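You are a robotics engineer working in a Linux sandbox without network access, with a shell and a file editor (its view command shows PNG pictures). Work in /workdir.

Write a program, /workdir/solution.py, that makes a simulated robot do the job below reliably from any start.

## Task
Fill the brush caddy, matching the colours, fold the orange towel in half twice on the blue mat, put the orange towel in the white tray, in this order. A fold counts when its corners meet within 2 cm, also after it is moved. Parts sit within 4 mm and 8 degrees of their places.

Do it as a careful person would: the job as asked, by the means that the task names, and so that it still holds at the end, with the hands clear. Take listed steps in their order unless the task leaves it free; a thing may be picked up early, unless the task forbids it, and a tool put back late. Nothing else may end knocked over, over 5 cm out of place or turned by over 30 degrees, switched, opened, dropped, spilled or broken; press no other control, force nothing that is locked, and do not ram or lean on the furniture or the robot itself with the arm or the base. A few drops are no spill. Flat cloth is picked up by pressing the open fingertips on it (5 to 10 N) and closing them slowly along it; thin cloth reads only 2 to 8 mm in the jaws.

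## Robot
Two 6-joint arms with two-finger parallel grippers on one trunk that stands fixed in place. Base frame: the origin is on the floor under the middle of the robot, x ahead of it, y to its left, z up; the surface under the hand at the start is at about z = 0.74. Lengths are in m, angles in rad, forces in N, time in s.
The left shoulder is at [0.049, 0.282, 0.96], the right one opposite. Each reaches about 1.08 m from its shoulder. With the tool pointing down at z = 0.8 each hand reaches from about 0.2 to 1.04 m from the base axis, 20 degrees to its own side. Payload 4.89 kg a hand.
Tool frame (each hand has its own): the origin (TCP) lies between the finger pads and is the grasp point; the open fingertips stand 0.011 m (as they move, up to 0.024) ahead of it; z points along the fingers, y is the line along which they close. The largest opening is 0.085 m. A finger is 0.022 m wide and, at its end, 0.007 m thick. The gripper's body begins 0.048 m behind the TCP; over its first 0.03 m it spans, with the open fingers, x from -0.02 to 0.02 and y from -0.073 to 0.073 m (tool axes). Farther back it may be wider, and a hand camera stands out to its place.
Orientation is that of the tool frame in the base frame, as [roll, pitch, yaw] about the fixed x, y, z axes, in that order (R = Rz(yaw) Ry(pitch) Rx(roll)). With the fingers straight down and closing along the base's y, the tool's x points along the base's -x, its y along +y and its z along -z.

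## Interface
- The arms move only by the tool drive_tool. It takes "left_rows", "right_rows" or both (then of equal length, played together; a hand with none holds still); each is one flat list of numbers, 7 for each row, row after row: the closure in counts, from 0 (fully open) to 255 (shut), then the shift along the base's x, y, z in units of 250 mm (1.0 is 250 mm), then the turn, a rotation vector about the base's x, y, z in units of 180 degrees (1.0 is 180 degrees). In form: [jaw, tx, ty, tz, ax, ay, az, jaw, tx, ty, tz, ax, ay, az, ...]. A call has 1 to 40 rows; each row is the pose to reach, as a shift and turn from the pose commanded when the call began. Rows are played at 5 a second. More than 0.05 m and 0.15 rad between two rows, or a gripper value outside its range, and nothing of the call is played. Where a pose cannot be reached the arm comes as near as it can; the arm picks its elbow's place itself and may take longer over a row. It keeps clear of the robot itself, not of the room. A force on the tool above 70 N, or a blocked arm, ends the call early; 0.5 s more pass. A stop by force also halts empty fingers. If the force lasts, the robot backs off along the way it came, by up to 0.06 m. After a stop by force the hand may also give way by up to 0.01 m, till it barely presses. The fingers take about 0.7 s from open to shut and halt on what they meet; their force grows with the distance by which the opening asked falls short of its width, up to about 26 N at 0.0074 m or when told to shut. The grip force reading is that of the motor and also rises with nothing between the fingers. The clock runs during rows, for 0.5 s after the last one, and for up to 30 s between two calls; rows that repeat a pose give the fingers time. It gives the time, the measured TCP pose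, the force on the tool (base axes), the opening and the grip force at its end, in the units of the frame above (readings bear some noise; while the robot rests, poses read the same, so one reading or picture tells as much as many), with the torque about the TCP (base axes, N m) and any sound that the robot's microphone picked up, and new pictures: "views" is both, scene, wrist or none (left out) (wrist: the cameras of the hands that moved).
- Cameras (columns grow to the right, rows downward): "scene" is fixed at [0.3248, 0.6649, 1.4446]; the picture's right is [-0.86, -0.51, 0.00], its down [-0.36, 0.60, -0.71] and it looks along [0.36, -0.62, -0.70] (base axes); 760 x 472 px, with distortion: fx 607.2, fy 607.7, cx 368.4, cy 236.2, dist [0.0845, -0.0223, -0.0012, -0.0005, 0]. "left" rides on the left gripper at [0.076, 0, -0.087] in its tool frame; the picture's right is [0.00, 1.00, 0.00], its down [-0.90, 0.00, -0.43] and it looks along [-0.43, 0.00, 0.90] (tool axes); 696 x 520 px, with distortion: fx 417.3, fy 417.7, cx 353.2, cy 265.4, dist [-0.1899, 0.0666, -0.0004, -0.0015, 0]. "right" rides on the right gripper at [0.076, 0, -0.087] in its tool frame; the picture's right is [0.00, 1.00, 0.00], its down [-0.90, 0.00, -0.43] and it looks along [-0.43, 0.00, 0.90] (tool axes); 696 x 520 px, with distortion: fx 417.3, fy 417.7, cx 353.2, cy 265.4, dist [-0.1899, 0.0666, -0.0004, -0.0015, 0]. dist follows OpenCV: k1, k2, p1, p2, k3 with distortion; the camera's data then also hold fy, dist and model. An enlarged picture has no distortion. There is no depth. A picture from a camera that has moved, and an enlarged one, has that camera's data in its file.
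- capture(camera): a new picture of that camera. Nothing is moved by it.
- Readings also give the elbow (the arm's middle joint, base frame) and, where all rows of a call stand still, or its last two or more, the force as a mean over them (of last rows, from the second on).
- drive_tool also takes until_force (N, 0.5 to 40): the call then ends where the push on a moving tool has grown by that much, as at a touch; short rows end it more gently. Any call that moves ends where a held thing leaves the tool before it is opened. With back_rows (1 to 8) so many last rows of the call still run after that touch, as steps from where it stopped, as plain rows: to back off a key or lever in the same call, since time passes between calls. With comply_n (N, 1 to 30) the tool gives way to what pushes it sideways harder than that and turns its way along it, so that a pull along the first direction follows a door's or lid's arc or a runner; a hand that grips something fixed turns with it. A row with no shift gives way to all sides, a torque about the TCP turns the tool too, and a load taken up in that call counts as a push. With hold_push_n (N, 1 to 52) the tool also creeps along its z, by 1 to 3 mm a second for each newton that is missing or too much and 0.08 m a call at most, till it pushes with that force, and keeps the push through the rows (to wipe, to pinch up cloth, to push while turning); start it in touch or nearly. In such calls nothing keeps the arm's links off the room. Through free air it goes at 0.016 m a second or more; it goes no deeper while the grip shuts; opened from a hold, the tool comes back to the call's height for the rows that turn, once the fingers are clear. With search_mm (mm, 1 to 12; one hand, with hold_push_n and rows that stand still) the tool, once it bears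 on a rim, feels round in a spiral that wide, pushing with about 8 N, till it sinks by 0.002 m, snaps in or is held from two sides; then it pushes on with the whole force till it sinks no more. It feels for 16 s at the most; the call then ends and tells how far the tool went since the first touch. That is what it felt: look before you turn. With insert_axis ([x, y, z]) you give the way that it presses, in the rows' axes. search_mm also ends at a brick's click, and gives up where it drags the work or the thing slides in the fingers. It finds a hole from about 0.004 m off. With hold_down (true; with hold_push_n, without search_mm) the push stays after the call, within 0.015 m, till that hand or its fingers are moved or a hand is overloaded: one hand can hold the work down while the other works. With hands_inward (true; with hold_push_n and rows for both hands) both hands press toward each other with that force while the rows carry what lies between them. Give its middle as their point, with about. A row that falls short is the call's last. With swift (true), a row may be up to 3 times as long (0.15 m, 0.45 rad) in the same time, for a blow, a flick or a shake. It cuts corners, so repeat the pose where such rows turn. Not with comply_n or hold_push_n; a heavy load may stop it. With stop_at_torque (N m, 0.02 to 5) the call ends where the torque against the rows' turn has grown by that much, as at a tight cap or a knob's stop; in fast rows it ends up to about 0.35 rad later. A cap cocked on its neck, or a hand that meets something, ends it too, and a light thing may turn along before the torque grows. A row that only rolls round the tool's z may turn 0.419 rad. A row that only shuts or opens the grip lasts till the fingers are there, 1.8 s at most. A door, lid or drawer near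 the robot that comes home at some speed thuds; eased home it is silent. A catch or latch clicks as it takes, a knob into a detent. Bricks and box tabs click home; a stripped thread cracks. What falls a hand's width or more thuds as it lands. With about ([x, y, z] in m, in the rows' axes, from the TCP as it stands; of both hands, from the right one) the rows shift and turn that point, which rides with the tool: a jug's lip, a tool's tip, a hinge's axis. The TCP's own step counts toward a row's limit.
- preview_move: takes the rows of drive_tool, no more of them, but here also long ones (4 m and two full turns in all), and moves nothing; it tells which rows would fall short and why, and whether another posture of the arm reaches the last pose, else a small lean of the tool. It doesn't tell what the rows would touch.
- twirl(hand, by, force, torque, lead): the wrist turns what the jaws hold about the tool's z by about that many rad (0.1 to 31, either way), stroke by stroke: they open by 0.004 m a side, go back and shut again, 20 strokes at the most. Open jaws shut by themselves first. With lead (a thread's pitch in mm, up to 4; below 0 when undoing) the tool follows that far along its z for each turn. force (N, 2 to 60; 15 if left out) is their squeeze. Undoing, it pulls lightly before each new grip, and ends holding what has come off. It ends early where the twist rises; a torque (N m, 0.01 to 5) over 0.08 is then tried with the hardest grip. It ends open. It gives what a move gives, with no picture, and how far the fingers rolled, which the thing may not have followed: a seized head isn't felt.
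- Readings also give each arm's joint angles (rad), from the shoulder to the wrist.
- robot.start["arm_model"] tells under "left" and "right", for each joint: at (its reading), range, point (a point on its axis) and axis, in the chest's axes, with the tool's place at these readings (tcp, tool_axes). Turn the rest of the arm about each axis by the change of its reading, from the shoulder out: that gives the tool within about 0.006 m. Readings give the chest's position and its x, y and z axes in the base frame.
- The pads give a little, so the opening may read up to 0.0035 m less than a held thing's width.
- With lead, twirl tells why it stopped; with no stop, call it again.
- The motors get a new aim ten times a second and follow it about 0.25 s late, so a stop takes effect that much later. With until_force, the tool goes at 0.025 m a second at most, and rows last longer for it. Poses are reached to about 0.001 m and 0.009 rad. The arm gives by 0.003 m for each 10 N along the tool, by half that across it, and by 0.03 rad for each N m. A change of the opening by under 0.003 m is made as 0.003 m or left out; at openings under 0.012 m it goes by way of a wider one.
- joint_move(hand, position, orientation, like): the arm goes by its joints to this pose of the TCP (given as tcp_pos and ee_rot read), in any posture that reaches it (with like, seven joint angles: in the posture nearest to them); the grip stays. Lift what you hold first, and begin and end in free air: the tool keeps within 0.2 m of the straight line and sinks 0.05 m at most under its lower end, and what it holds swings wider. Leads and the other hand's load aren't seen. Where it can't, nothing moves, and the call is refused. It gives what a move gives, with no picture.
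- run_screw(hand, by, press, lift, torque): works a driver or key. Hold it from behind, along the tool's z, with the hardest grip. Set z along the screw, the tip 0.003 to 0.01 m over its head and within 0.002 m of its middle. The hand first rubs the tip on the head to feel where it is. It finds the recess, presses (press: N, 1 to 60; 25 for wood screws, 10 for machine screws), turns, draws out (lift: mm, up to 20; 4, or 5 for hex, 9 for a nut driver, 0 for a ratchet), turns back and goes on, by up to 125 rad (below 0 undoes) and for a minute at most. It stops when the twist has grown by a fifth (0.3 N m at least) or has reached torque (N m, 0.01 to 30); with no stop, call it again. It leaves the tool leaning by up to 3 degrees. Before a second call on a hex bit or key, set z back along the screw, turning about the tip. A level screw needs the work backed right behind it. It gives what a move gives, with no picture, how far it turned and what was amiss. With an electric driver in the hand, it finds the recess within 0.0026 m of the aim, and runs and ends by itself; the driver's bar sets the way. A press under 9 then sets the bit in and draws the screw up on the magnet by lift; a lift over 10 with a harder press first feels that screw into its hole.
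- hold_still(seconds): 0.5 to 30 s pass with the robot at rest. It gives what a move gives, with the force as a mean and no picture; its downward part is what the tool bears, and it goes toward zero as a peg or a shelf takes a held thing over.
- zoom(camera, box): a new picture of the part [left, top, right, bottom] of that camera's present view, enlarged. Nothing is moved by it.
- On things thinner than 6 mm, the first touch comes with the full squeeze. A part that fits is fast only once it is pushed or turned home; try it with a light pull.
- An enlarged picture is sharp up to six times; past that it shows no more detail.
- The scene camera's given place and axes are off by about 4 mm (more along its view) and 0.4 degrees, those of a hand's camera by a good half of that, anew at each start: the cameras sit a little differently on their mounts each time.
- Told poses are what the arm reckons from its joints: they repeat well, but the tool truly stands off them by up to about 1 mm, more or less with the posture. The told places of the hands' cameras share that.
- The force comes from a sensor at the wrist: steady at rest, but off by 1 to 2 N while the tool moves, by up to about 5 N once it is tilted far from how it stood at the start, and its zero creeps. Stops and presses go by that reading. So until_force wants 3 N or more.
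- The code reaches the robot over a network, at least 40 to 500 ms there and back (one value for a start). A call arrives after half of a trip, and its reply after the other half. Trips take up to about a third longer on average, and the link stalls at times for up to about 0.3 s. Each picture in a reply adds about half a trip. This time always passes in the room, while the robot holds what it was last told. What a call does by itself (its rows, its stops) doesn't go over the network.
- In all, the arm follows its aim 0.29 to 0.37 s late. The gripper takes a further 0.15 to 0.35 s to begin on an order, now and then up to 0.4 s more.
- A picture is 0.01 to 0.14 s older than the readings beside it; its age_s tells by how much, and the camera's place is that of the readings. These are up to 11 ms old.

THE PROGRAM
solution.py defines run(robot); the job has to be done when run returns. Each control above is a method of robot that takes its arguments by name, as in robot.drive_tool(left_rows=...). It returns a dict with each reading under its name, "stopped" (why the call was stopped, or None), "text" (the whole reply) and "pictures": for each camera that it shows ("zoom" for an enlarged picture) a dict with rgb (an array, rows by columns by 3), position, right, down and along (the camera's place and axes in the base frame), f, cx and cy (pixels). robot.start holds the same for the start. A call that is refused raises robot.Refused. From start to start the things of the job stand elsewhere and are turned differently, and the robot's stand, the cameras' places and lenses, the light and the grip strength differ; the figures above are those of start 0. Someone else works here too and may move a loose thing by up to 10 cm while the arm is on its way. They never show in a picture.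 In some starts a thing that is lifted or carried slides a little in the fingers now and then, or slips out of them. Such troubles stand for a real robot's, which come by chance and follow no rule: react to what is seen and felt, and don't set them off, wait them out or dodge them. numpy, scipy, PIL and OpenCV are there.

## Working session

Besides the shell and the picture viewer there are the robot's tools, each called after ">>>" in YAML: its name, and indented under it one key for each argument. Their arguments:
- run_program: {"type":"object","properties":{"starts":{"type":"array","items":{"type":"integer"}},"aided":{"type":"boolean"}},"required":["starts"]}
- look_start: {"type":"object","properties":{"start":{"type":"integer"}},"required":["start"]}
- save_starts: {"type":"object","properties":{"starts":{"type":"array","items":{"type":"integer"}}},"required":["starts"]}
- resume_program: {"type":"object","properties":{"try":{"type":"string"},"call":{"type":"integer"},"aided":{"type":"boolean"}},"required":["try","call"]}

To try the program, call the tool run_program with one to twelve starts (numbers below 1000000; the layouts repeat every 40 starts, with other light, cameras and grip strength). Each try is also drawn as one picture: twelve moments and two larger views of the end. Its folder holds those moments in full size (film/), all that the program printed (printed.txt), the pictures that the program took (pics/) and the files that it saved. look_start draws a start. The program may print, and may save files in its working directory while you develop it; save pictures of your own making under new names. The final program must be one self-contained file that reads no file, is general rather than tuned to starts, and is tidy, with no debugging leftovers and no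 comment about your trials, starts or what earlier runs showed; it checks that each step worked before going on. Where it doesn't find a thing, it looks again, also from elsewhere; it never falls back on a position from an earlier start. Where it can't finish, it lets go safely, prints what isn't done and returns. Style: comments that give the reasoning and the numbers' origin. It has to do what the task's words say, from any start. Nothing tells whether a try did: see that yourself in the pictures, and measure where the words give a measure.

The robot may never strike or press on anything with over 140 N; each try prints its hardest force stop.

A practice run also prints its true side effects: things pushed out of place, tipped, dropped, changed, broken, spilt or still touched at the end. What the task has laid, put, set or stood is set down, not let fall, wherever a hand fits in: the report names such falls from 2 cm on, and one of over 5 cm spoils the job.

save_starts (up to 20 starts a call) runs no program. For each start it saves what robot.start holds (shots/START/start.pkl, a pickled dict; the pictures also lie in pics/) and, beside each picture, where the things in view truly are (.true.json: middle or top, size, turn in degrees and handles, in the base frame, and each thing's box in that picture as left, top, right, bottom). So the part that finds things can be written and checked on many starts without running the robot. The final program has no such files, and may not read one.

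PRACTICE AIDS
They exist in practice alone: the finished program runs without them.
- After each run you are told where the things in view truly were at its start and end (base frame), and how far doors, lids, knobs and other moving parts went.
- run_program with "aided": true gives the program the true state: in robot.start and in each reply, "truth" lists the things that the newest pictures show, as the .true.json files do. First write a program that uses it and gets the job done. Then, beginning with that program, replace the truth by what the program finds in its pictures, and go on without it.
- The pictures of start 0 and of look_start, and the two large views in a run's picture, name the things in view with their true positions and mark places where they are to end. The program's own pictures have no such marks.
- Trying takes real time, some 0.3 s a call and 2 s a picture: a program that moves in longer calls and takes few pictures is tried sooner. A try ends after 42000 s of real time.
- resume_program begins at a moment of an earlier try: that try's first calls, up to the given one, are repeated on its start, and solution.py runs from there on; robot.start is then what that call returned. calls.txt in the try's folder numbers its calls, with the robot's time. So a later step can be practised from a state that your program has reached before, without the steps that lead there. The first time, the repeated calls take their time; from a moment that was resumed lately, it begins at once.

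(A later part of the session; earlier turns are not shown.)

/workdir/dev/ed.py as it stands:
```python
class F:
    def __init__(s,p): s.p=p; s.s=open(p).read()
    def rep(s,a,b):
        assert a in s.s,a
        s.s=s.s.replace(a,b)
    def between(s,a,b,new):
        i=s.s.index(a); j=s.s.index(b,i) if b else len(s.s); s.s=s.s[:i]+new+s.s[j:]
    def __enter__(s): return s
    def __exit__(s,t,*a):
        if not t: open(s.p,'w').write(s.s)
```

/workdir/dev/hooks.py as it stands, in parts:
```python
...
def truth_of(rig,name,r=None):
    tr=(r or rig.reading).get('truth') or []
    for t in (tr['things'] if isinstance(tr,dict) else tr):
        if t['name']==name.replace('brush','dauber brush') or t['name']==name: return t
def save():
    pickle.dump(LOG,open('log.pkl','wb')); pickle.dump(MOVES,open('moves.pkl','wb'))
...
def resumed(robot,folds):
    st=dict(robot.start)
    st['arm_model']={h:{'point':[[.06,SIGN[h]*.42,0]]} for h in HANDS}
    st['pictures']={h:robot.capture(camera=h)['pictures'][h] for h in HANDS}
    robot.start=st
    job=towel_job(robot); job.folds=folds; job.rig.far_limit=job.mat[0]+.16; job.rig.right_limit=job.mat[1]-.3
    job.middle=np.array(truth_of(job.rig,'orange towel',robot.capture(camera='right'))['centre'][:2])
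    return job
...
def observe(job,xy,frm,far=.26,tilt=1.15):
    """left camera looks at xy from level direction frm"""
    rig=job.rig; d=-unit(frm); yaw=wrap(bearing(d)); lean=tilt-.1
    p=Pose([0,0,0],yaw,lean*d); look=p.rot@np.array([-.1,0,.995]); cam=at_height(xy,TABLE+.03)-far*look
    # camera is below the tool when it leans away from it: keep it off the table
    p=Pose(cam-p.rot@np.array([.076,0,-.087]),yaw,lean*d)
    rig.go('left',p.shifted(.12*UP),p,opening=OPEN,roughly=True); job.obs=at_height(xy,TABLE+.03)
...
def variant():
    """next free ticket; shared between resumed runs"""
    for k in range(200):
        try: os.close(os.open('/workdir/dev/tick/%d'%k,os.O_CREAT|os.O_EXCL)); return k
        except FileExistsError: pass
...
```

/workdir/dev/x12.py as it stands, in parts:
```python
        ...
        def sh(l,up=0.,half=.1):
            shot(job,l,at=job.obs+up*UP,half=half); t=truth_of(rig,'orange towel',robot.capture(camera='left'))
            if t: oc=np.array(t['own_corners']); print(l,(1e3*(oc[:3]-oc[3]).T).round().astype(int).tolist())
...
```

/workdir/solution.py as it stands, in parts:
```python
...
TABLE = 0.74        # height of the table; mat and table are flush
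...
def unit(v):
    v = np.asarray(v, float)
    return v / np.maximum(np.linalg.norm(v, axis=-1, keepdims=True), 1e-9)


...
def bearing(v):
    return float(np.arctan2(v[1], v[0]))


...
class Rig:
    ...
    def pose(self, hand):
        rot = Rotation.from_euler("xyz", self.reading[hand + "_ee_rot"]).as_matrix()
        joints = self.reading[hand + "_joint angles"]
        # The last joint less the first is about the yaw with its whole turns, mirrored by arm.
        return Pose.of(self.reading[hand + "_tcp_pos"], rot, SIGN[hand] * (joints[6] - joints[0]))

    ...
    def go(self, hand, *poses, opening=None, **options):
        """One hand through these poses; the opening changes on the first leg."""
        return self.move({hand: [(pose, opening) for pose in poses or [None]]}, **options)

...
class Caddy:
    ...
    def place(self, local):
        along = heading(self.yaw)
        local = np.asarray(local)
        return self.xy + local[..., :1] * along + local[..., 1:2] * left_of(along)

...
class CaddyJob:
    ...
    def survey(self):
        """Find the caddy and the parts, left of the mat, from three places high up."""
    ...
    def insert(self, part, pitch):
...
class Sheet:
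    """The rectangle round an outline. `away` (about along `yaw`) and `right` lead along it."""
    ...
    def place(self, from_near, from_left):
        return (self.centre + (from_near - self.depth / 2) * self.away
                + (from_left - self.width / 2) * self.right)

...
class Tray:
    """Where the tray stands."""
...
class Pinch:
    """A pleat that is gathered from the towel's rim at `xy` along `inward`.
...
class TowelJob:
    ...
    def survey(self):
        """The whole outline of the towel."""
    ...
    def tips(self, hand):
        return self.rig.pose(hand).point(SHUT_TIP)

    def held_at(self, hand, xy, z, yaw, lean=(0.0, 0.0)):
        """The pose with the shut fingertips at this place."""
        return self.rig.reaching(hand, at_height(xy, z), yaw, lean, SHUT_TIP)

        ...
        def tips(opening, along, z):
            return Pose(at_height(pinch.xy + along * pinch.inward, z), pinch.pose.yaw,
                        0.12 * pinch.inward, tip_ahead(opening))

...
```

```bash
cd /workdir && cat src/b_rig.py; cat dev/hooks.py dev/tail5.py dev/x12.py
```

```text
def camera_shift(view):
    """How far (tool axes) the camera truly stands off its told place, and how sure that is.

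    The told place is off by up to 4 mm, more than a hole's play. The open fingers are always
    in view, dark against the table, so their outline is slid to where the picture has it.
    """
    # Corners of a pad's outline, fitted to many pictures, and each side's outward direction.
    front, back, tip, inner, outer = 0.0086, -0.0108, 0.0118, 0.0426, 0.0507
    sides = np.array([((front, inner, tip), (front, outer, tip), (1, 0, 1)),
                      ((front, inner, tip), (back, inner, tip), (0, -1, 1)),
                      ((back, inner, tip), (back, inner, tip - 0.036), (-1, -1, 0)),
                      ((front, outer, tip), (front, outer, tip - 0.012), (1, 1, 0))])
    sides = np.concatenate([sides, sides * [1, -1, 1]]) @ view.tool.rot.T
    part = np.linspace(0.15, 0.85, 8)[:, None, None]
    points = view.tool.pos + sides[:, 0] + part * (sides[:, 1] - sides[:, 0])
    rays = unit(points - view.origin)
    normals = unit(sides[:, 2] - rays * np.sum(sides[:, 2] * rays, -1, keepdims=True))
    brightness = view.log.mean(2)

    def score(shift, width):
        moved = points - view.tool.rot @ shift
        both = np.stack([moved + width * normals, moved - width * normals])
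        outside, inside = view.sample(brightness, both)
        return np.clip(outside - inside, 0, 1.2).mean()

    coarse = itertools.product(np.arange(-0.006, 0.0061, 0.0015), repeat=3)
    shift = max(coarse, key=lambda trial: score(trial, 0.001))
    shift, _ = climb(lambda trial: score(trial, 0.0007), shift, [0.0007] * 3, 2)
    return climb(lambda trial: score(trial, 0.0003), shift, [0.0004] * 3, 4)


# ---------------------------------------------------------------- the robot

WRIST = 0.242       # from the TCP back to the wrist's middle, by the arm model


def hand_points(opening):
    """Points all over the fingers, the gripper's body and the camera, in tool axes."""
    boxes = finger_boxes(opening) + [((-0.02, 0, -0.08), (0.02, 0.073, -0.048)),
                                     ((-0.04, 0, -0.2), (0.04, 0.04, -0.08)),
                                     ((0.05, 0, -0.11), (0.1, 0.03, -0.075))]
    points = np.concatenate([
        list(itertools.product(*(np.linspace(a, b, min(2 + int((b - a) / 0.006), 8))
                                 for a, b in zip(low, high)))) for low, high in boxes])
    return np.concatenate([points, points * [1, -1, 1]])


def hands_gap(states):
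    """The gap between the two hands, each given as pose and opening; 3 cm at most."""
    if distance(*(pose.pos for pose, _ in states)) > 0.35:
        return 0.03
    one, two = (pose.pos + hand_points(opening)[::3] @ pose.rot.T for pose, opening in states)
    return min(spatial.KDTree(one).query(two, distance_upper_bound=0.03)[0].min(), 0.03)


class Rig:
    """The two arms: moves along poses, reads the hands and takes calibrated pictures."""

    def __init__(self, robot):
        self.robot = robot
        self.reading = robot.start
        # The x that a raised wrist must not pass, and the y that no wrist may pass to the right.
        self.far_limit, self.right_limit = np.inf, -np.inf
        self.asked, self.axis, self.cast, self.shift, self.sure = {}, {}, {}, {}, {}
        for hand in HANDS:
            self.asked[hand] = self.opening(hand) if self.opening(hand) > 0.012 else 0.0
            first_joint = robot.start["arm_model"][hand]["point"][0]
            self.axis[hand] = np.add(robot.start["chest position"], first_joint)
            self.cast[hand] = white_balance(robot.start["pictures"][hand]["rgb"])
            self.shift[hand], self.sure[hand] = np.zeros(3), 0.0

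    def pose(self, hand):
        rot = Rotation.from_euler("xyz", self.reading[hand + "_ee_rot"]).as_matrix()
        joints = self.reading[hand + "_joint angles"]
        # The last joint less the first is about the yaw with its whole turns, mirrored by arm.
        return Pose.of(self.reading[hand + "_tcp_pos"], rot, SIGN[hand] * (joints[6] - joints[0]))

    def opening(self, hand):
        return self.reading[hand + "_grip_width"]

    def force(self, hand):
        return np.array(self.reading[hand + "_contact_force"])

    def outward(self, hand, xy):
        return unit(np.asarray(xy)[:2] - self.axis[hand][:2])

    def spare_reach(self, hand, pose):
        """How much farther the arm could stretch at this pose. Lengths are the arm model's."""
        wrist = pose.point(-WRIST)
        out = self.outward(hand, wrist)
        pitch = np.arctan2(pose.rot[:2, 2] @ out, -pose.rot[2, 2])
        level = np.sqrt(max(distance(wrist, self.axis[hand]) ** 2 - 0.127 ** 2, 0))
        rise = wrist[2] - self.axis[hand][2]
        return 0.817 - np.hypot(level - 0.1 * np.cos(pitch), rise - 0.1 * np.sin(pitch))

    def spare_fold(self, hand, pose):
        """How much nearer the wrist could come before the arm meets its own shoulder."""
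        wrist = pose.point(-WRIST)
        return distance(wrist, self.axis[hand]) - np.interp(wrist[2], [1.0, 1.3], [0.27, 0.21])

    def fits(self, hand, pose):
        wrist = pose.point(-WRIST)
        return (self.spare_reach(hand, pose) > 0.012 and self.spare_fold(hand, pose) > 0.008
                and (wrist[0] < self.far_limit or wrist[2] < 1.2))

    def reaching(self, hand, pos, yaw=0.0, lean=(0.0, 0.0), ahead=0.0):
        """This pose, leant as far as the arm needs to get there and to keep within its limits."""
        most = np.arcsin(np.clip((pos[1] - self.right_limit) / (WRIST + ahead), -0.7, 1))
        lean = np.minimum(lean, [np.inf, most])
        far_off = distance(Pose(pos, yaw, lean, ahead).point(-WRIST), self.axis[hand]) > 0.4
        outward = self.outward(hand, pos) * (1 if far_off else -1)
        for more in np.arange(0, 1.0, 0.025):
            pose = Pose(pos, yaw, lean + more * outward, ahead)
            if self.fits(hand, pose):
                break
        return pose

    def view(self, hand):
        """The picture of the last reply if it has one of this hand, else a new one."""
        picture = (self.reading.get("pictures") or {}).get(hand)
        if picture is None:
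            picture = self.robot.capture(camera=hand)["pictures"][hand]
        state = picture, self.pose(hand), self.opening(hand), self.cast[hand]
        if self.opening(hand) > OPEN - 0.0005 and self.sure[hand] < 0.8:
            shift, sure = camera_shift(View(*state, np.zeros(3)))
            if sure > max(self.sure[hand], 0.5):
                self.shift[hand], self.sure[hand] = shift, sure
        return View(*state, self.shift[hand])

    def rows(self, paths, speed, turn, least=1):
        """Cut the legs into rows, each a pose and an opening for every hand, kept in step."""
        now = {hand: (self.pose(hand), self.asked[hand]) for hand in paths}
        rows = []
        for leg in zip(*paths.values()):
            goal, count = {}, least
            for hand, (pose, opening) in zip(paths, leg):
                old, asked = now[hand]
                pose = pose or old
                goal[hand] = (pose, asked if opening is None else opening)
                angle = np.hypot(pose.yaw - old.yaw, np.linalg.norm(pose.lean - old.lean))
                seconds = max(np.linalg.norm(pose.pos - old.pos) / speed, angle / turn)
                count = max(count, int(np.ceil(5 * seconds - 1e-6)))
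            for part in np.arange(1, count + 1) / count:
                rows.append({hand: (now[hand][0].toward(goal[hand][0], part),
                                    now[hand][1] + part * (goal[hand][1] - now[hand][1]))
                             for hand in paths})
            now = goal
        return rows

    def clear_rows(self, rows):
        """As many rows as keep the hands apart. The robot's own guard leaves out the fingers."""
        now = {hand: (self.pose(hand), self.opening(hand)) for hand in HANDS}
        least = min(hands_gap(now.values()) - 0.003, 0.015)
        return list(itertools.takewhile(
            lambda row: hands_gap({**now, **row}.values()) > least, rows))

    def can(self, paths):
        """Would the arms get along these paths, clear of the body and of each other?"""
        rows = self.rows(paths, speed=0.24, turn=0.7)
        if len(self.clear_rows(rows)) < len(rows):
            return False
        rows = self.rows(paths, speed=2.5, turn=5.0)
        try:
            reply = self.robot.preview_move(**{hand + "_rows": [
                number for row in rows for number in self.row(self.pose(hand), *row[hand])]
                for hand in paths})
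        except self.robot.Refused:
            return False
        return "fall short" not in reply["text"]

    def move(self, paths, speed=0.24, turn=0.7, least=1, rest=0, roughly=False, **options):
        """Take each hand through its list of (pose, opening); None keeps either as it is.

        A leg takes `least` rows or more, and `rest` rows end the path. The top speeds are just
        under the 0.05 m and 0.15 rad that a row may have. A move by feel gives whether it was
        stopped; any other has to arrive, unless `roughly` will do.
        """
        wanted = self.rows(paths, speed, turn, least)
        rows = self.clear_rows(wanted)
        if len(rows) < len(wanted) and not roughly:
            raise Failed("the hands would meet")
        rows += rows[-1:] * rest
        base = {hand: self.pose(hand) for hand in paths}
        by_feel = "until_force" in options or "hold_push_n" in options
        while rows:
            # A call has 40 rows at most; its turns stay under half a turn to be unambiguous.
            call = list(itertools.takewhile(
                lambda row: all(abs(row[hand][0].yaw - base[hand].yaw) < 2.5 for hand in paths),
                rows[:40]))
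            rows = rows[len(call):]
            arguments = {key: value for key, value in options.items()
                         if key != "views" or not rows}
            for hand in paths:
                arguments[hand + "_rows"] = [
                    number for row in call for number in self.row(base[hand], *row[hand])]
            try:
                self.reading = self.robot.drive_tool(**arguments)
            except self.robot.Refused as refusal:
                raise Failed(f"a move was refused: {refusal}") from None
            for hand in paths:
                base[hand], self.asked[hand] = call[-1][hand]
            short = max(np.linalg.norm(self.pose(hand).pos - base[hand].pos) for hand in paths)
            if self.reading["stopped"] or (short > 0.012 and not by_feel):
                if by_feel or roughly:
                    return True
                raise Failed(self.reading["stopped"] or "a hand didn't get where it was sent")
        return False

    @staticmethod
    def row(base, pose, opening):
        jaw = round(255 * (1 - min(opening, OPEN) / OPEN))
        turn = Rotation.from_matrix(pose.rot @ base.rot.T).as_rotvec()
        return [jaw, *map(float, (pose.pos - base.pos) / 0.25), *map(float, turn / np.pi)]

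    def go(self, hand, *poses, opening=None, **options):
        """One hand through these poses; the opening changes on the first leg."""
        return self.move({hand: [(pose, opening) for pose in poses or [None]]}, **options)

    def look(self, hand, *poses, opening=None):
        """Go there, come to rest so that picture and pose agree, and take a picture."""
        self.go(hand, *poses, opening=opening, rest=1, roughly=True, views="wrist")
        return self.view(hand)




import pickle, traceback
np.set_printoptions(precision=3, suppress=True, linewidth=200)
LOG=[]; MOVES=[]; LIMIT=99
def _wrap():
    ov=Rig.view; om=Rig.move
    def tag(): return '/'.join(f.name for f in traceback.extract_stack()[-6:-2] if f.name not in ('run','_run_code','<module>','look','go','together','<dictcomp>','<listcomp>'))
    def view(s,h):
        v=ov(s,h); r=s.reading
        if h in (r.get('pictures') or {}) and not (LOG and LOG[-1][1]==h and LOG[-1][2]['time_s']==r['time_s']):
            LOG.append((tag(),h,{k:(x if k!='pictures' else {h:dict(x[h],rgb=cv2.imencode('.jpg',x[h]['rgb'],[cv2.IMWRITE_JPEG_QUALITY,97,cv2.IMWRITE_JPEG_SAMPLING_FACTOR,cv2.IMWRITE_JPEG_SAMPLING_FACTOR_444])[1])}) for k,x in r.items() if k!='text'},s.cast[h],s.shift[h]))
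        return v
    def move(s,paths,*a,**k):
        out=om(s,paths,*a,**k)
        MOVES.append((tag(),{h:p[-1][0] and p[-1][0].pos for h,p in paths.items()},{k:x for k,x in s.reading.items() if k not in('pictures',)}))
        return out
    Rig.view=view; Rig.move=move
_wrap()
def truth_of(rig,name,r=None):
    tr=(r or rig.reading).get('truth') or []
    for t in (tr['things'] if isinstance(tr,dict) else tr):
        if t['name']==name.replace('brush','dauber brush') or t['name']==name: return t
def save():
    pickle.dump(LOG,open('log.pkl','wb')); pickle.dump(MOVES,open('moves.pkl','wb'))
def towel_job(robot):
    rig=Rig(robot); r=robot.capture(camera='scene')
    c=truth_of(rig,'brush caddy',r); mat=np.array(truth_of(rig,'blue mat',r)['top'][:2])
    return TowelJob(rig,mat,Caddy(c['centre'][:2],np.radians(c['yaw'])))
def own(rig): return np.array(truth_of(rig,'orange towel')['own_corners'])
def resumed(robot,folds):
    st=dict(robot.start)
    st['arm_model']={h:{'point':[[.06,SIGN[h]*.42,0]]} for h in HANDS}
    st['pictures']={h:robot.capture(camera=h)['pictures'][h] for h in HANDS}
    robot.start=st
    job=towel_job(robot); job.folds=folds; job.rig.far_limit=job.mat[0]+.16; job.rig.right_limit=job.mat[1]-.3
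    job.middle=np.array(truth_of(job.rig,'orange towel',robot.capture(camera='right'))['centre'][:2])
    return job
def describe(job):
    t=truth_of(job.rig,'orange towel')
    if not t: return 'unseen'
    oc=np.array(t['own_corners'])[:,:2]; P=lambda v:'(%d,%d)'%tuple((v*1000).round())
    if job.folds==1:
        z=np.array(t['own_corners'])[:,2]; o=np.argsort(-oc[:,1]); L=sorted(o[:2],key=lambda i:z[i]); R=sorted(o[2:],key=lambda i:z[i])
        return 'f1 '+P(oc[L[1]]-oc[L[0]])+P(oc[R[1]]-oc[R[0]])
    if job.folds==2:
        d=oc-oc.mean(0)
        if job.carried: d=left_of(d)
        return 'f2 %s max %.0f'%(''.join(map(P,d)),1000*distance(oc[:,None],oc[None]).max())
    return 'open %s'%t['lies_open']
def report(job):
    o=job.survey(); h=Sheet(o)
    print('t%.0f %s | %.0fx%.0f %.2f'%(job.rig.reading['time_s'],describe(job),h.depth*1000,h.width*1000,h.fill)); return h
SHOTS=[]
def observe(job,xy,frm,far=.26,tilt=1.15):
    """left camera looks at xy from level direction frm"""
    rig=job.rig; d=-unit(frm); yaw=wrap(bearing(d)); lean=tilt-.1
    p=Pose([0,0,0],yaw,lean*d); look=p.rot@np.array([-.1,0,.995]); cam=at_height(xy,TABLE+.03)-far*look
    # camera is below the tool when it leans away from it: keep it off the table
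    p=Pose(cam-p.rot@np.array([.076,0,-.087]),yaw,lean*d)
    rig.go('left',p.shifted(.12*UP),p,opening=OPEN,roughly=True); job.obs=at_height(xy,TABLE+.03)
def shot(job,label,at=None,half=.075):
    rig=job.rig; pic=rig.robot.capture(camera='left')['pictures']['left']
    v=View(pic,rig.pose('left'),OPEN,np.ones(3),np.zeros(3)); at=job.obs if at is None else at
    c=v.project(at); r=half*417/np.linalg.norm(at-v.origin)
    im=cv2.getRectSubPix(np.ascontiguousarray(pic['rgb'][...,::-1]),(int(2*r),int(1.6*r)),tuple(map(float,c)))
    im=cv2.resize(im[::-1,::-1].copy(),(400,320),interpolation=cv2.INTER_CUBIC); cv2.putText(im,label,(4,16),0,.5,(255,255,255)); SHOTS.append(im)
    ims=SHOTS+[im*0]*(-len(SHOTS)%4)
    cv2.imwrite('shots.png',np.vstack([np.hstack(ims[i:i+4]) for i in range(0,len(ims),4)]))
import os
def variant():
    """next free ticket; shared between resumed runs"""
    for k in range(200):
        try: os.close(os.open('/workdir/dev/tick/%d'%k,os.O_CREAT|os.O_EXCL)); return k
        except FileExistsError: pass
def frame(job,sheet):
    oc=own(job.rig)[:,:2]; oc=oc-oc.mean(0); return 1000*np.stack([oc@sheet.away,-oc@sheet.right],1)
_sv=TowelJob.survey; N=[0]; LIMIT=30
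def sv(s):
    o=_sv(s); h=Sheet(o,-np.pi/2*s.carried); N[0]+=1
    d=describe(s)
    print('t%.0f %s'%(s.rig.reading['time_s'],d)+(' est %.0f'%(1e3*h.corner_gap(s.carried)) if s.folds==2 and h.has_size(2) else '' if s.folds and h.has_size(s.folds) else ' %.0fx%.0f %.2f'%(h.depth*1000,h.width*1000,h.fill)),end=' | ')
    if N[0]>LIMIT: raise KeyboardInterrupt
    return o
TowelJob.survey=sv
def nm(s,c):
    oc=own(s.rig); return '%d%s'%(distance(oc,c.xy).argmin(),'' if distance(oc,c.xy).min()<.012 else '?')
_sp=TowelJob.spread
def sp(s,hold,first,aside):
    print('spread',*[nm(s,c) if isinstance(c,Corner) else 'X' for c in hold.corners.values()],'far' if hold.far else '',end=' '); return _sp(s,hold,first,aside)
TowelJob.spread=sp
_sh=TowelJob.shove
def sh(s,o,shift):
    print('shove',np.round(shift,2),end=' '); return _sh(s,o,shift)
TowelJob.shove=sh
_ho=TowelJob.hang_out
def ho(s,o,c=None):
    print('hang',c and nm(s,c),end=' '); return _ho(s,o,c)
TowelJob.hang_out=ho
_pl=TowelJob.peel
def pl(s,h,p,u):
    r=_pl(s,h,p,u); print('peel%d%s'%(u,'+' if r else '-'),end=' '); return r
TowelJob.peel=pl
_run=run
def run(robot):
    try: _run(robot)
    except KeyboardInterrupt: print('limit')
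    finally: save()
def run(robot):
    job=resumed(robot,2); rig=job.rig; hand='right'; self=job
    job.tray=Tray(job.mat+[-.04,-.35],0)
    try:
        outline=job.survey(); sheet=Sheet(outline)
        inward = unit(sheet.away - sheet.right)
        corner = sheet.place(0.003, sheet.width - 0.003)
        pinch = Pinch(corner, inward, bearing(inward) - np.pi / 2, plies=4)
        rig.go(hand,self.above(hand,pinch.pose,.09))
        observe(job,corner-.06*sheet.right,-sheet.away-.15*sheet.right,far=.21,tilt=1.2)
        def sh(l,up=0.,half=.1):
            shot(job,l,at=job.obs+up*UP,half=half); t=truth_of(rig,'orange towel',robot.capture(camera='left'))
            if t: oc=np.array(t['own_corners']); print(l,(1e3*(oc[:3]-oc[3]).T).round().astype(int).tolist())
        sh('before')
        self.pinch({hand: pinch}); sh('pinched')
        held = self.tips(hand)[:2]
        hangs = sheet.place(sheet.depth, 0) - held
        free = np.linalg.norm(hangs) - 0.015
        def over(along, z):
            return self.held_at(hand, held + along * unit(hangs), TABLE + z, pinch.pose.yaw, 0.3 * pinch.inward)
        rig.go(hand, over(0.015, 0.07), speed=0.1); sh('70',.02)
        rig.go(hand, over(0.07, free + 0.07), speed=0.1); sh('hang',.06,.13)
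        rig.go(hand, over(0.95 * free, free + 0.07), speed=0.12, rest=2)
        way = free * np.array([(0.95, 1), (0.47, 0.7), (0.1, 0.35), (0, 0.1)])
        for i,(along,z) in enumerate(way):
            rig.go(hand, over(along, z), speed=0.08)
            if i: sh('lay%d'%i,z/3)
        rig.go(hand, over(-0.005, 0.032), opening=0.04, least=3, rest=1); sh('open')
        rig.go(hand, over(-0.015, 0.072), speed=0.08); sh('off')
        p=corner+.02*inward
        rig.go(hand,self.held_at(hand,p,TABLE+.06,0.),opening=0.001); rig.go(hand,self.held_at(hand,p,TABLE+.035,0.),rest=1)
        rig.go(hand,self.held_at(hand,p,TABLE+.005,0.),speed=.02,until_force=12); rig.go(hand,least=10); sh('press')
        rig.go(hand,self.held_at(hand,p,TABLE+.06,0.),speed=.03); sh('pressed')
        self.rise(hand); self.rise('left')
    finally: save()
```

```bash
cd /workdir && cat dev/cs.py dev/s47.py dev/s41.py dev/s43.py; ls dev/cases | wc -l; cat dev/un.py dev/s49.py
```

```text
import sys; sys.path.insert(0,'/workdir/dev')
exec(open('/workdir/dev/off.py').read())
np.set_printoptions(precision=0,suppress=True,linewidth=200)
def cases(pat):
    for f in sorted(glob.glob('/workdir/dev/cases/'+pat+'*')):
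        h,r,cast,sh,oc,c=pickle.load(open(f,'rb')); name=os.path.basename(f)[:-4]; kind=name.split('_')[0]
        v=mkview(r,h,cast,sh)
        o=Outline(v,c,(TRAY_FLOOR if kind=='tray' else TABLE)+(2 if kind=='strip' else 4)*PLY-.001); s=Sheet(o,-np.pi/2*(kind=='tray'))
        yield name,v,o,s,oc
def crop(v,s,xy,half=.05,res=.0005,z=None,oc=()):
    t=np.arange(-half,half,res); P=xy-t[:,None,None]*s.away+t[None,:,None]*s.right
    z=z or s.outline.z; uv=v.project(at_height(P,z)).astype('f4'); im=cv2.remap(bgr(v,.9),uv[...,0],uv[...,1],cv2.INTER_CUBIC)
    def px(q): return (int(((q-xy)@s.right+half)/res),int((-(q-xy)@s.away+half)/res))
    for p in oc:
        q=v.origin+(p-v.origin)*(v.origin[2]-z)/(v.origin[2]-p[2]); cv2.circle(im,px(q[:2]),2,(255,255,255),-1)
    return im,px
def sheet_of(ims,cols,path='/workdir/view/a.png'):
    ims=ims+[ims[0]*0]*(-len(ims)%cols); cv2.imwrite(path,np.vstack([np.hstack(ims[i:i+cols]) for i in range(0,len(ims),cols)]))
exec(open('/workdir/dev/cs.py').read())
for k in sys.argv[1:]:
  out=[]
  for name,v,o,s,oc in cases(k):
    try:
        top=s.top_corner(1)[0]; h=min(hem_step(o,top,l,m,.03) for l,m in((s.away,-s.right),(-s.right,s.away)))
        e='%.0f'%(1e3*(s.corner_gap(k[:4]=='tray') if k[0]!='s' else max(s.top_corner(sd)[1] for sd in(1,-1))))+(' h%.2f'%h if h<.15 else '')
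    except Failed as x: e=name+' '+str(x)
    out.append(('%.0f/'%(1e3*distance(oc[:,None],oc[None]).max()) if k[0]!='s' else '')+e+('' if s.is_plain() else ' FLAP'))
  print(k,', '.join(out))
# per carry: stack order by z is unknown in the print, so order via moves truth
import re,glob,sys,pickle,numpy as np
np.set_printoptions(precision=1,suppress=True,linewidth=200)
for pat in sys.argv[1:]:
  R=[]
  for run in sorted(glob.glob('runs/'+pat+'*')):
    t=open(run+'/printed.txt').read()
    parts=t.split('|')
    f1=None;prev=None;sp=None
    for p in parts:
        s=re.findall(r'spread (\S+) (\S+) (far)?',p)
        if s: sp=s[-1]
        m=re.findall(r'f1 \((\S+),(\S+)\)\((\S+),(\S+)\)',p)
        if m: f1=np.array(m[0],float); prev=None
        n=re.findall(r'f2 ((?:\(-?\d+,-?\d+\)){4}) max (\d+)(?: est (\d+))?',p)
        if n:
            b=np.array(re.findall(r'-?\d+',n[0][0]),float).reshape(4,2)
            if prev is not None and sp[:2]==('1','2'):
                a=prev[0]
                row=[*f1,*(a[:3,1]-a[3,1]),*(a[:3,0]-a[3,0]),float(prev[1]),float(prev[2] or 0),*(b[:3,1]-b[3,1]),*(b[:3,0]-b[3,0]),float(n[0][1]),float(n[0][2] or 0)]
                R.append(row); r=np.array(row).astype(int)
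                print(run[5:].ljust(13),r[:4],'mat y',r[4:7],'x',r[7:10],r[10:12],'tray y',r[12:15],'x',r[15:18],r[18:])
            prev=(b,n[0][1],n[0][2])
  R=np.array(R); print(R.mean(0)); print(R.std(0))
# collect survey pictures of strips and packets into small pickles
import sys; sys.path.insert(0,'/workdir/dev')
exec(open('/workdir/dev/off.py').read())
os.makedirs('dev/cases',exist_ok=True)
for pat in sys.argv[1:]:
  for run in sorted(glob.glob('runs/'+pat+'*')):
    if not os.path.exists(run+'/log.pkl'): continue
    L=pickle.load(open(run+'/log.pkl','rb')); last=None; n=0
    for i,(tag,h,r,cast,sh) in enumerate(L):
        if 'survey' not in tag or (i+1<len(L) and 'survey' in L[i+1][0] and L[i+1][2]['time_s']-r['time_s']<3.5): continue
        if not r.get('truth'): continue
        T={t['name']:t for t in (r['truth']['things'] if isinstance(r['truth'],dict) else r['truth'])}
        if 'orange towel' not in T: continue
        oc=np.array(T['orange towel']['own_corners']); D=np.sort(distance(oc[:,None],oc[None]),1); op=T['orange towel']['lies_open']
        c=np.array(T['orange towel']['centre'][:2]); carried='white tray' in T and distance(np.array(T['white tray']['centre']),c)<.05
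        before=[l[0] for l in L[max(i-4,0):i] if 'survey' not in l[0] and 'tray' not in l[0]][-1:]
        kind='strip' if before and 'fold_over' in before[0] and .4<op<.6 else 'tray' if carried and op<.3 else 'mat' if before and 'fold_across' in before[0] and op<.3 else None
        if not kind or (last is not None and distance(c,last)<.003): continue
        last=c; p=r['pictures'][h]
        if p['rgb'].ndim==3: p['rgb']=cv2.imencode('.jpg',p['rgb'],[cv2.IMWRITE_JPEG_QUALITY,97,cv2.IMWRITE_JPEG_SAMPLING_FACTOR,cv2.IMWRITE_JPEG_SAMPLING_FACTOR_444])[1]
        pickle.dump((h,r,cast,sh,oc,c),open('dev/cases/%s_%s_%04d.pkl'%(kind,run[5:].replace('start',''),r['time_s']),'wb')); n+=1
118
exec(open('/workdir/dev/cs.py').read())
CAM=np.array([[0,1,0],[-.9026,0,-.4305],[-.4305,0,.9026]])
def uview(f,cast=None,shift=np.zeros(3)):
    j=json.load(open(f[:-4]+'.json')); j['rgb']=cv2.imread(f)[...,::-1]
    rot=np.array([j['right'],j['down'],j['along']]).T@CAM
    tool=Pose.of(np.array(j['position'])-rot@[.076,0,-.087],rot,0)
    return View(j,tool,OPEN,white_balance(j['rgb']) if cast is None else cast,shift)
def usheets(run):
    fs=sorted(glob.glob(f'/workdir/runs/{run}/pics/*_right.png')); cast=white_balance(cv2.imread(fs[0])[...,::-1]); sh,_=camera_shift(uview(fs[1],cast)); last=None
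    for f in fs[2:]:
        j=json.load(open(f[:-4]+'.json')); h=j['position'][2]-.74
        if not(.285<h<.37) or abs(j['right'][1])<.98: continue
        v=uview(f,cast,sh); c=v.origin[:2]+0
        try:
            o=Outline(v,c,TABLE+2*PLY-.001); s=Sheet(o); kind='strip'
            if not s.has_size(1):
                blue=v.sample(v.colour('blue'),at_height(o.middle+.1*heading(np.arange(4)*np.pi/2),TABLE)).mean()
                kind='mat' if blue>.3 else 'tray'; o=Outline(v,c,(TABLE if kind=='mat' else TRAY_FLOOR)+4*PLY-.001); s=Sheet(o,-np.pi/2*(kind=='tray'))
                if not s.has_size(2): continue
        except Failed: continue
        if last is not None and last[0]==kind and distance(last[1],s.centre)<.004 and int(f[-13:-10])-last[2]<12: continue
        last=kind,s.centre,int(f[-13:-10])
        yield kind,f[-13:-10],v,o,s
exec(open('/workdir/dev/un.py').read())
for pat in sys.argv[1:]:
  for run in sorted(glob.glob('runs/'+pat+'*')):
    out=[]
    for kind,n,v,o,s in usheets(run[5:]):
        try:
            if kind=='strip': out.append('S%s L%s R%s'%(n,1e3*np.array(s.top_corner(-1)[1:]),1e3*np.array(s.top_corner(1)[1:])))
            else:
                top,near,right=s.top_corner(1); low=SIDE-.005-.006*(kind=='tray')-2*(top-o.rim(top+.035*s.away,-s.right,-1.5*PLY))@s.right
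                out.append('%s %s'%(kind,1e3*np.array([near,right,low])))
        except Failed as x: out.append(kind+' '+str(x)[-12:])
    print(run[-3:],' | '.join(out))
```

```bash
cd /workdir && cat dev/s48.py; python3 dev/s41.py 068 069; python3 dev/s47.py tray; python3 dev/s49.py 070; python3 dev/s48.py 070_start218 070_start219 070_start216
```

```text
# unaided runs: all right-camera pictures taken from high enough over a towel, cropped to it
import sys,glob,json,cv2,numpy as np
ims=[]
for run in sys.argv[1:]:
  last=None
  for f in sorted(glob.glob(f'runs/{run}/pics/*_right.png')):
    j=json.load(open(f[:-4]+'.json')); h=j['position'][2]-.74
    if not(.285<h<.37) or abs(j['right'][1])<.98: continue
    im=cv2.imread(f); l=np.log(im+8.); m=np.uint8(l[...,2]-l[...,0]>.7); n,lab,st,_=cv2.connectedComponentsWithStats(m)
    if n<2: continue
    x,y,w,hh,a=st[1+st[1:,4].argmax()]
    if last is not None and abs(a-last)<150: continue
    last=a; r=max(w,hh)+20; c=cv2.getRectSubPix(im,(int(r),int(r)),(float(x+w/2),float(y+hh/2)))[::-1,::-1]
    c=cv2.resize(c,(266,266),interpolation=cv2.INTER_AREA); cv2.putText(c,run[-3:]+' '+f[-13:-10],(2,12),0,.45,(255,255,255)); ims.append(c)
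ims=ims[:36]; ims+=[ims[0]*0]*(-len(ims)%6); cv2.imwrite('view/a.png',np.vstack([np.hstack(ims[i:i+6]) for i in range(0,len(ims),6)]))
068_start122  [  1 -15   3   1] mat y [ 5 -5  0] x [2 3 2] [10 10] tray y [ 2 -9 -7] x [0 4 0] [12 10]
068_start125  [ -3 -14  -1  -1] mat y [  1 -10  -2] x [ 1  0 -2] [10 13] tray y [ -6 -15 -10] x [ 1  1 -1] [15 14]
068_start127  [ -5 -13  -1  -1] mat y [ -1 -13  -1] x [ 3  3 -1] [13 13] tray y [ -7 -21  -6] x [6 5 1] [22 12]
068_start142  [  3 -17   6  -4] mat y [ -2 -12  -5] x [-1  4  8] [13 14] tray y [-10 -19  -9] x [-15  -9   1] [21 15]
068_start158  [ -4 -19   3  -6] mat y [-11 -19  -6] x [6 3 3] [18 17] tray y [-10 -20 -10] x [8 3 3] [20 16]
068_start171  [ -3 -18   0  -3] mat y [  0 -10  -3] x [3 2 0] [10 13] tray y [ -6 -18 -11] x [5 4 2] [18 14]
[ -1.8 -16.    1.7  -2.3  -1.3 -11.5  -2.8   2.3   2.5   1.7  12.3  13.3  -6.2 -17.   -8.8   0.8   1.3   1.   18.   13.5]
[2.9 2.2 2.6 2.3 4.9 4.2 2.1 2.1 1.3 3.3 2.9 2.1 4.  4.  1.8 7.6 4.8 1.3 3.5 2. ]
069_start127  [ -4 -14   0  -3] mat y [ 5 -3 -3] x [4 4 0] [ 9 13] tray y [ -3 -15 -14] x [6 7 4] [17 17]
069_start142  [ -7 -12   1  -2] mat y [11  3 -3] x [5 1 1] [15 16] tray y [  0 -10 -14] x [ 1 -1  3] [14 12]
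069_start158  [ -3 -18   1  -3] mat y [ 7 -3 -4] x [5 3 1] [12 12] tray y [  2 -10  -9] x [-1 -2 -2] [12 11]
069_start171  [ -4 -18   2  -3] mat y [10 -1 -3] x [6 4 2] [13 15] tray y [  3 -11  -9] x [7 6 1] [14 14]
069_start178  [ -2 -14  -2   0] mat y [13  0 -1] x [-4  0 -2] [14 16] tray y [  7 -10  -8] x [-9 -3 -3] [18 15]
[ -4.  -15.2   0.4  -2.2   9.2  -0.8  -2.8   3.2   2.4   0.4  12.6  14.4   1.8 -11.2 -10.8   0.8   1.4   0.6  15.   13.8]
[1.7 2.4 1.4 1.2 2.9 2.2 1.  3.7 1.6 1.4 2.1 1.6 3.3 1.9 2.6 5.7 4.2 2.7 2.2 2.1]
tray 18/15, 12/12, 19/15, 18/11, 19/18, 16/11, 16/14, 15/13, 12/11, 16/17, 15/19, 15/21, 15/20, 15/21, 15/22, 15/22, 14/21, 15/21, 15/21, 15/22, 14/20, 22/17, 22/18, 22/19, 22/19, 19/18, 21/21, 23/20, 20/22, 21/21, 18/19, 18/21, 18/21, 19/21, 19/22, 18/23, 19/22, 22/9, 21/22, 18/9, 17/15, 18/21, 12/19, 14/12, 29/15, 12/11, 21/19, 14/14, 14/21, 21/25, 12/14, 18/14
200 strip tucked under | S201 L[-0.  6.] R[1. 1.] | S208 L[-0.  6.] R[2. 1.] | mat [ 1. 20. 28.] | S286 L[ 0. 12.] R[0. 2.] | mat [ 1. 13. 15.] | tray [ 1. 10. -2.]
203 S171 L[ 0. 10.] R[0. 3.] | mat [ 1. 16. 14.] | tray [ 1. 14.  1.]
205 S161 L[-0.  9.] R[-0.  2.] | mat [ 3. 14.  8.] | tray [ 4. 12. -3.]
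211 S190 L[0. 8.] R[-0.  2.] | mat [ 1. 17. 16.] | tray [ 1. 15. 13.]
216 S170 L[-0.  7.] R[0. 2.] | mat [ 1. 17. 16.] | tray [ 3. 14. -2.]
218 S157 L[-0.  9.] R[0. 2.] | mat [ 1. 19. 30.] | S278 L[-0. 12.] R[-0.  2.] | mat [1. 5. 6.] | tray [-0.  1. -8.]
219 S158 L[-0.  7.] R[-0.  1.] | mat [ 1. 17. 22.] | S429 L[ 2. 13.] R[3. 1.] | mat [ 1. 14. 18.] | tray [ 1. 15. 11.]
221 S166 L[-1.  9.] R[-0.  2.] | S173 L[-1.  9.] R[-0.  2.] | mat [ 4. 18. 15.] | tray [ 4. 13.  5.]
222 S220 L[ 0. 13.] R[1. 2.] | mat [ 1. 19. 23.] | S380 L[-3.  2.] R[2. 3.] | mat [ 3. 14. 15.] | tray [ 2. 13.  5.]
231 strip tucked under | S208 L[-0.  7.] R[0. 1.] | mat [ 2. 16. 14.] | tray [ 2. 15.  3.]
```

View /workdir/view/a.png

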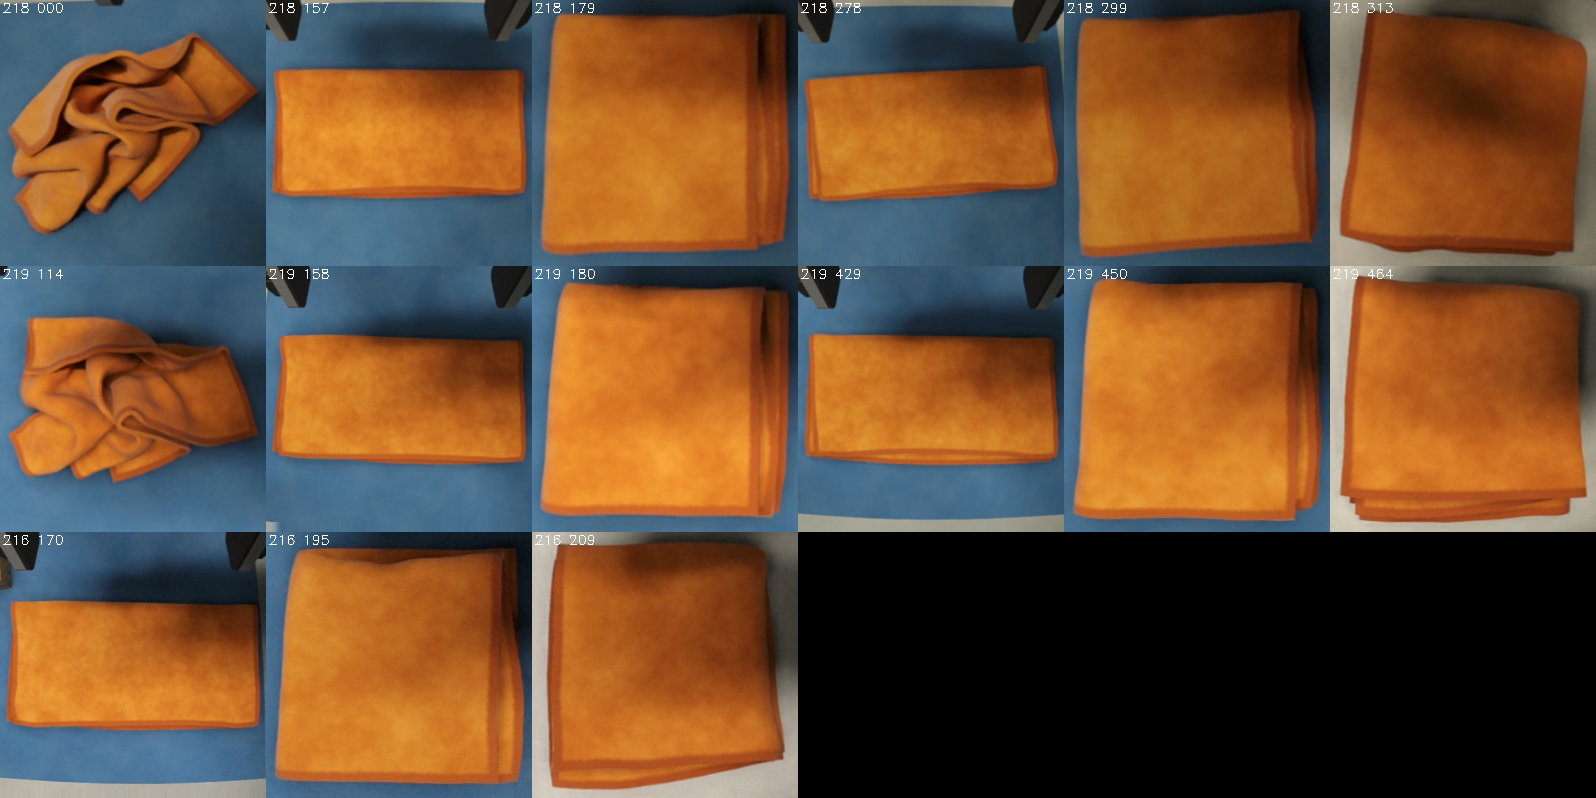

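```bash
cd /workdir && python3 - <<'E'
import sys; sys.path.insert(0,'dev')
from ed import F
with F('dev/hooks.py') as f:
    f.rep("im=cv2.getRectSubPix(np.ascontiguousarray(pic['rgb'][...,::-1]),(int(2*r),int(1.6*r)),tuple(map(float,c)))",
          "im=np.ascontiguousarray(rig.robot.zoom(camera='left',box=[int(c[0]-r),int(max(c[1]-.8*r,0)),int(c[0]+r),int(min(c[1]+.8*r,519))])['pictures']['zoom']['rgb'][...,::-1])")
with F('dev/x12.py') as f:
    f.rep("observe(job,corner-.06*sheet.right,-sheet.away-.15*sheet.right,far=.21,tilt=1.2)","observe(job,corner-.04*sheet.right+.02*sheet.away,-sheet.away-1.0*sheet.right,far=.32,tilt=1.2)")
    f.rep("def sh(l,up=0.,half=.1):","def sh(l,up=0.,half=.075):")
E
cat src/*.py dev/hooks.py dev/x12.py > solution.py
```

```text
(no output)
```

>>> resume_program:
  try: "069_start127"
  call: 149
  aided: true

```text
start 127: the program ran to its end; ended at 411 s after 62 calls; force stops 0; side effects: none; picture: runs/072_start127/film.png
truly, at the start (base frame, m): brush caddy middle [0.658, 0.347, 0.758], turned 98.0 degrees; red dauber brush middle [0.688, 0.149, 0.784], turned -83.0 degrees; green dauber brush middle [0.503, 0.163, 0.784], turned 52.0 degrees; yellow dauber brush middle [0.509, 0.389, 0.784], turned 51.0 degrees; black dauber brush middle [0.595, 0.15, 0.784], turned -165.0 degrees; teal bottle middle [0.843, 0.237, 0.79], turned 169.0 degrees; purple bottle middle [0.496, 0.312, 0.79], turned 159.0 degrees; orange towel middle [0.76, -0.109, 0.759], its own corners [[0.7, -0.013, 0.743], [0.682, -0.129, 0.743], [0.77, -0.256, 0.743], [0.749, -0.024, 0.775]], 30% lying open; blue mat top [0.695, -0.08, 0.74], turned 90.0 degrees; tray top [0.655, -0.43, 0.744], turned -90.0 degrees
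truly, at the end (base frame, m): brush caddy middle [0.657, 0.348, 0.758], turned 98.0 degrees; red dauber brush middle [0.692, 0.296, 0.792], turned -70.0 degrees; green dauber brush middle [0.684, 0.352, 0.792], turned 24.0 degrees; yellow dauber brush middle [0.676, 0.407, 0.792], turned -33.0 degrees; black dauber brush middle [0.629, 0.344, 0.792], turned -134.0 degrees; teal bottle middle [0.637, 0.289, 0.798], turned 147.0 degrees; purple bottle middle [0.62, 0.4, 0.798], turned 136.0 degrees; orange towel middle [0.62, -0.162, 0.752], its own corners [[0.549, -0.231, 0.766], [0.549, -0.242, 0.765], [0.548, -0.242, 0.745], [0.544, -0.229, 0.743]], 26% lying open; blue mat top [0.695, -0.08, 0.74], turned 90.0 degrees; tray top [0.655, -0.43, 0.744], turned -90.0 degrees; white tray middle [0.655, -0.43, 0.755], turned -90.0 degrees
before [[4, 4, 0], [5, -3, -3], [25, 23, 5]]
pinched [[1, 0, 2], [-5, -12, -4], [46, 47, 2]]
70 [[-2, -3, 2], [-8, -15, -4], [45, 46, 2]]
hang [[-3, -3, 1], [-8, -16, -4], [45, 46, 2]]
lay1 [[-2, -3, 2], [-8, -16, -5], [46, 47, 3]]
lay2 [[-2, -3, 2], [-8, -15, -4], [46, 47, 2]]
lay3 [[-2, -3, 2], [-9, -16, -5], [46, 46, 2]]
open [[22, 22, 11], [15, 3, -4], [48, 47, 9]]
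off [[4, 4, 3], [-2, -13, -13], [23, 22, 2]]
press [[5, 4, 3], [-2, -14, -13], [16, 13, 7]]
pressed [[5, 5, 4], [-2, -13, -13], [23, 22, 2]]
```

View /workdir/runs/072_start127/shots.png

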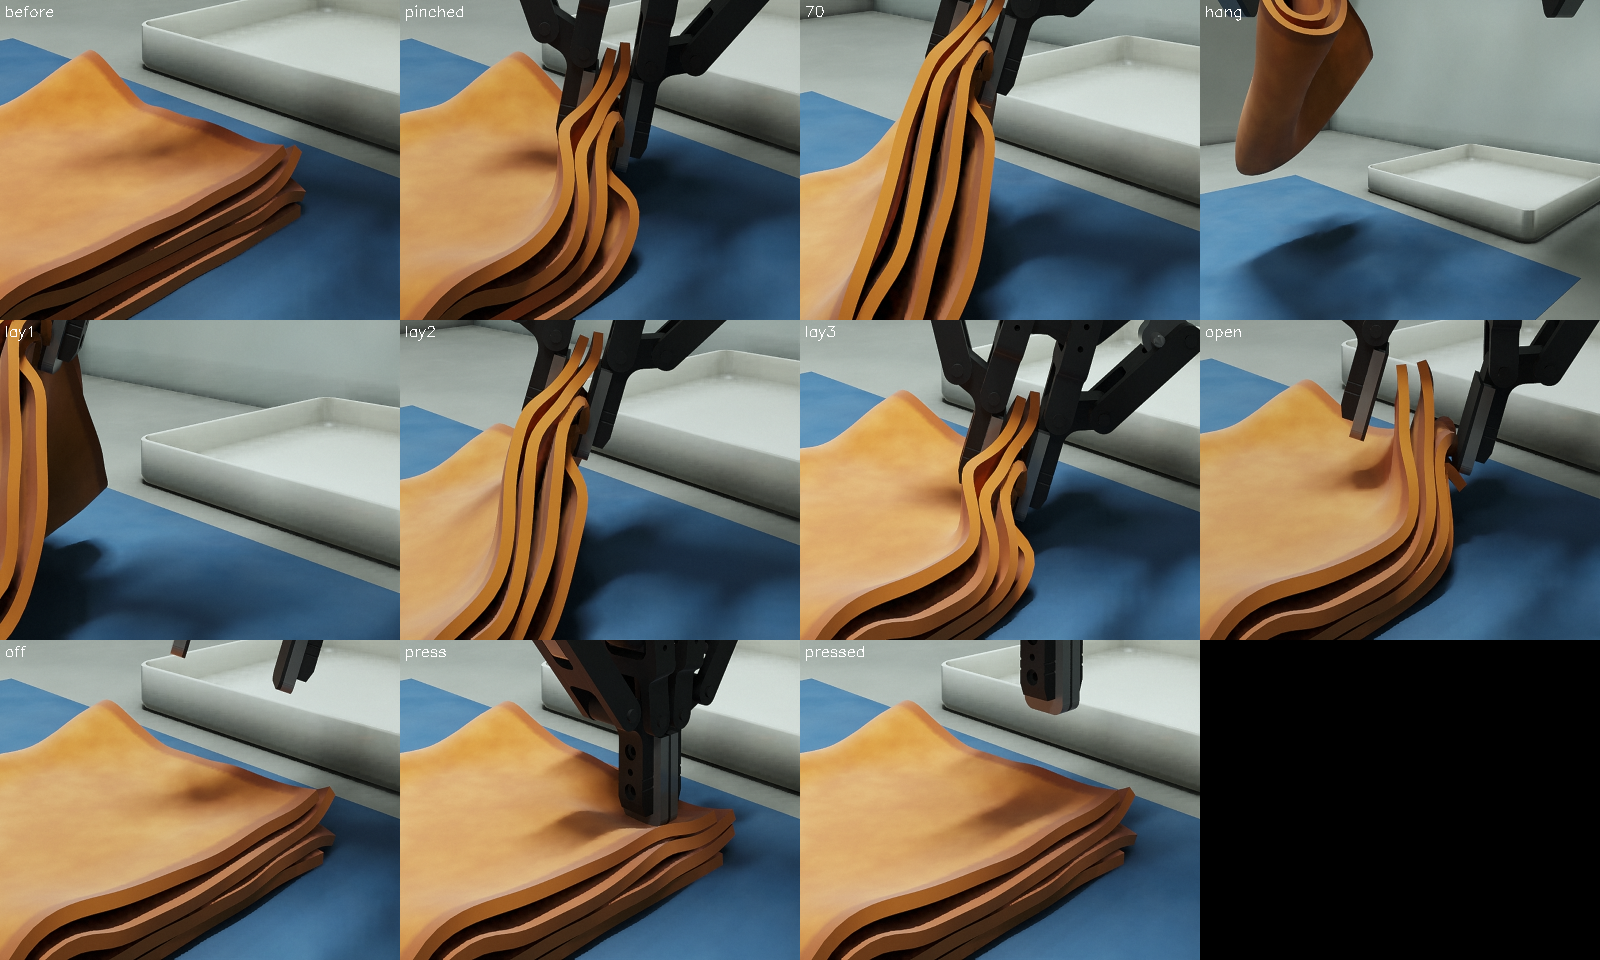

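```bash
cd /workdir && cat > dev/x13.py <<'E'
def run(robot):
    k=variant(); 
    LE=[(-.3,-1.0,-1.0,-.7,-.3,0.2),(0.3,0.3,0.3,-.2,-.5,-.5),(-.1,-.5,-.5,-.5,-.4,0.)][k]
    job=resumed(robot,2); rig=job.rig; hand='right'; self=job
    job.tray=Tray(job.mat+[-.04,-.35],0)
    try:
        outline=job.survey(); sheet=Sheet(outline)
        inward = unit(sheet.away - sheet.right)
        corner = sheet.place(0.003, sheet.width - 0.003)
        pinch = Pinch(corner, inward, bearing(inward) - np.pi / 2, plies=4)
        def sh(l):
            t=truth_of(rig,'orange towel',robot.capture(camera='right'))
            if t: oc=np.array(t['own_corners']); print(k,l,(1e3*(oc[:3]-oc[3]).T).round().astype(int).tolist(),rig.pose(hand).lean@inward)
        self.pinch({hand: pinch})
        held = self.tips(hand)[:2]
        hangs = sheet.place(sheet.depth, 0) - held
        free = np.linalg.norm(hangs) - 0.015
        def over(along, z, lean):
            return self.held_at(hand, held + along * unit(hangs), TABLE + z, pinch.pose.yaw, lean * pinch.inward)
        rig.go(hand, over(0.015, 0.07, LE[0]), over(0.07, free + 0.07, LE[1]), speed=0.1)
        rig.go(hand, over(0.95 * free, free + 0.07, LE[1]), speed=0.12, rest=2); print(rig.pose(hand).lean@inward)
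        way = free * np.array([(0.95, 1), (0.47, 0.7), (0.1, 0.35), (0, 0.1)])
        rig.go(hand, *(over(along, z, l) for (along,z),l in zip(way,LE[2:])), speed=0.08)
        rig.go(hand, over(0, .1*free+.003, .3),speed=.05)
        rig.go(hand, over(-0.005, 0.032, .3), opening=0.04, least=3, rest=1)
        rig.go(hand, over(-0.015, 0.072, .3), speed=0.08); sh('off')
    finally: save()
E
rm -rf dev/tick; mkdir -p dev/tick; cat src/*.py dev/hooks.py dev/x13.py > solution.py
```

```text
(no output)
```

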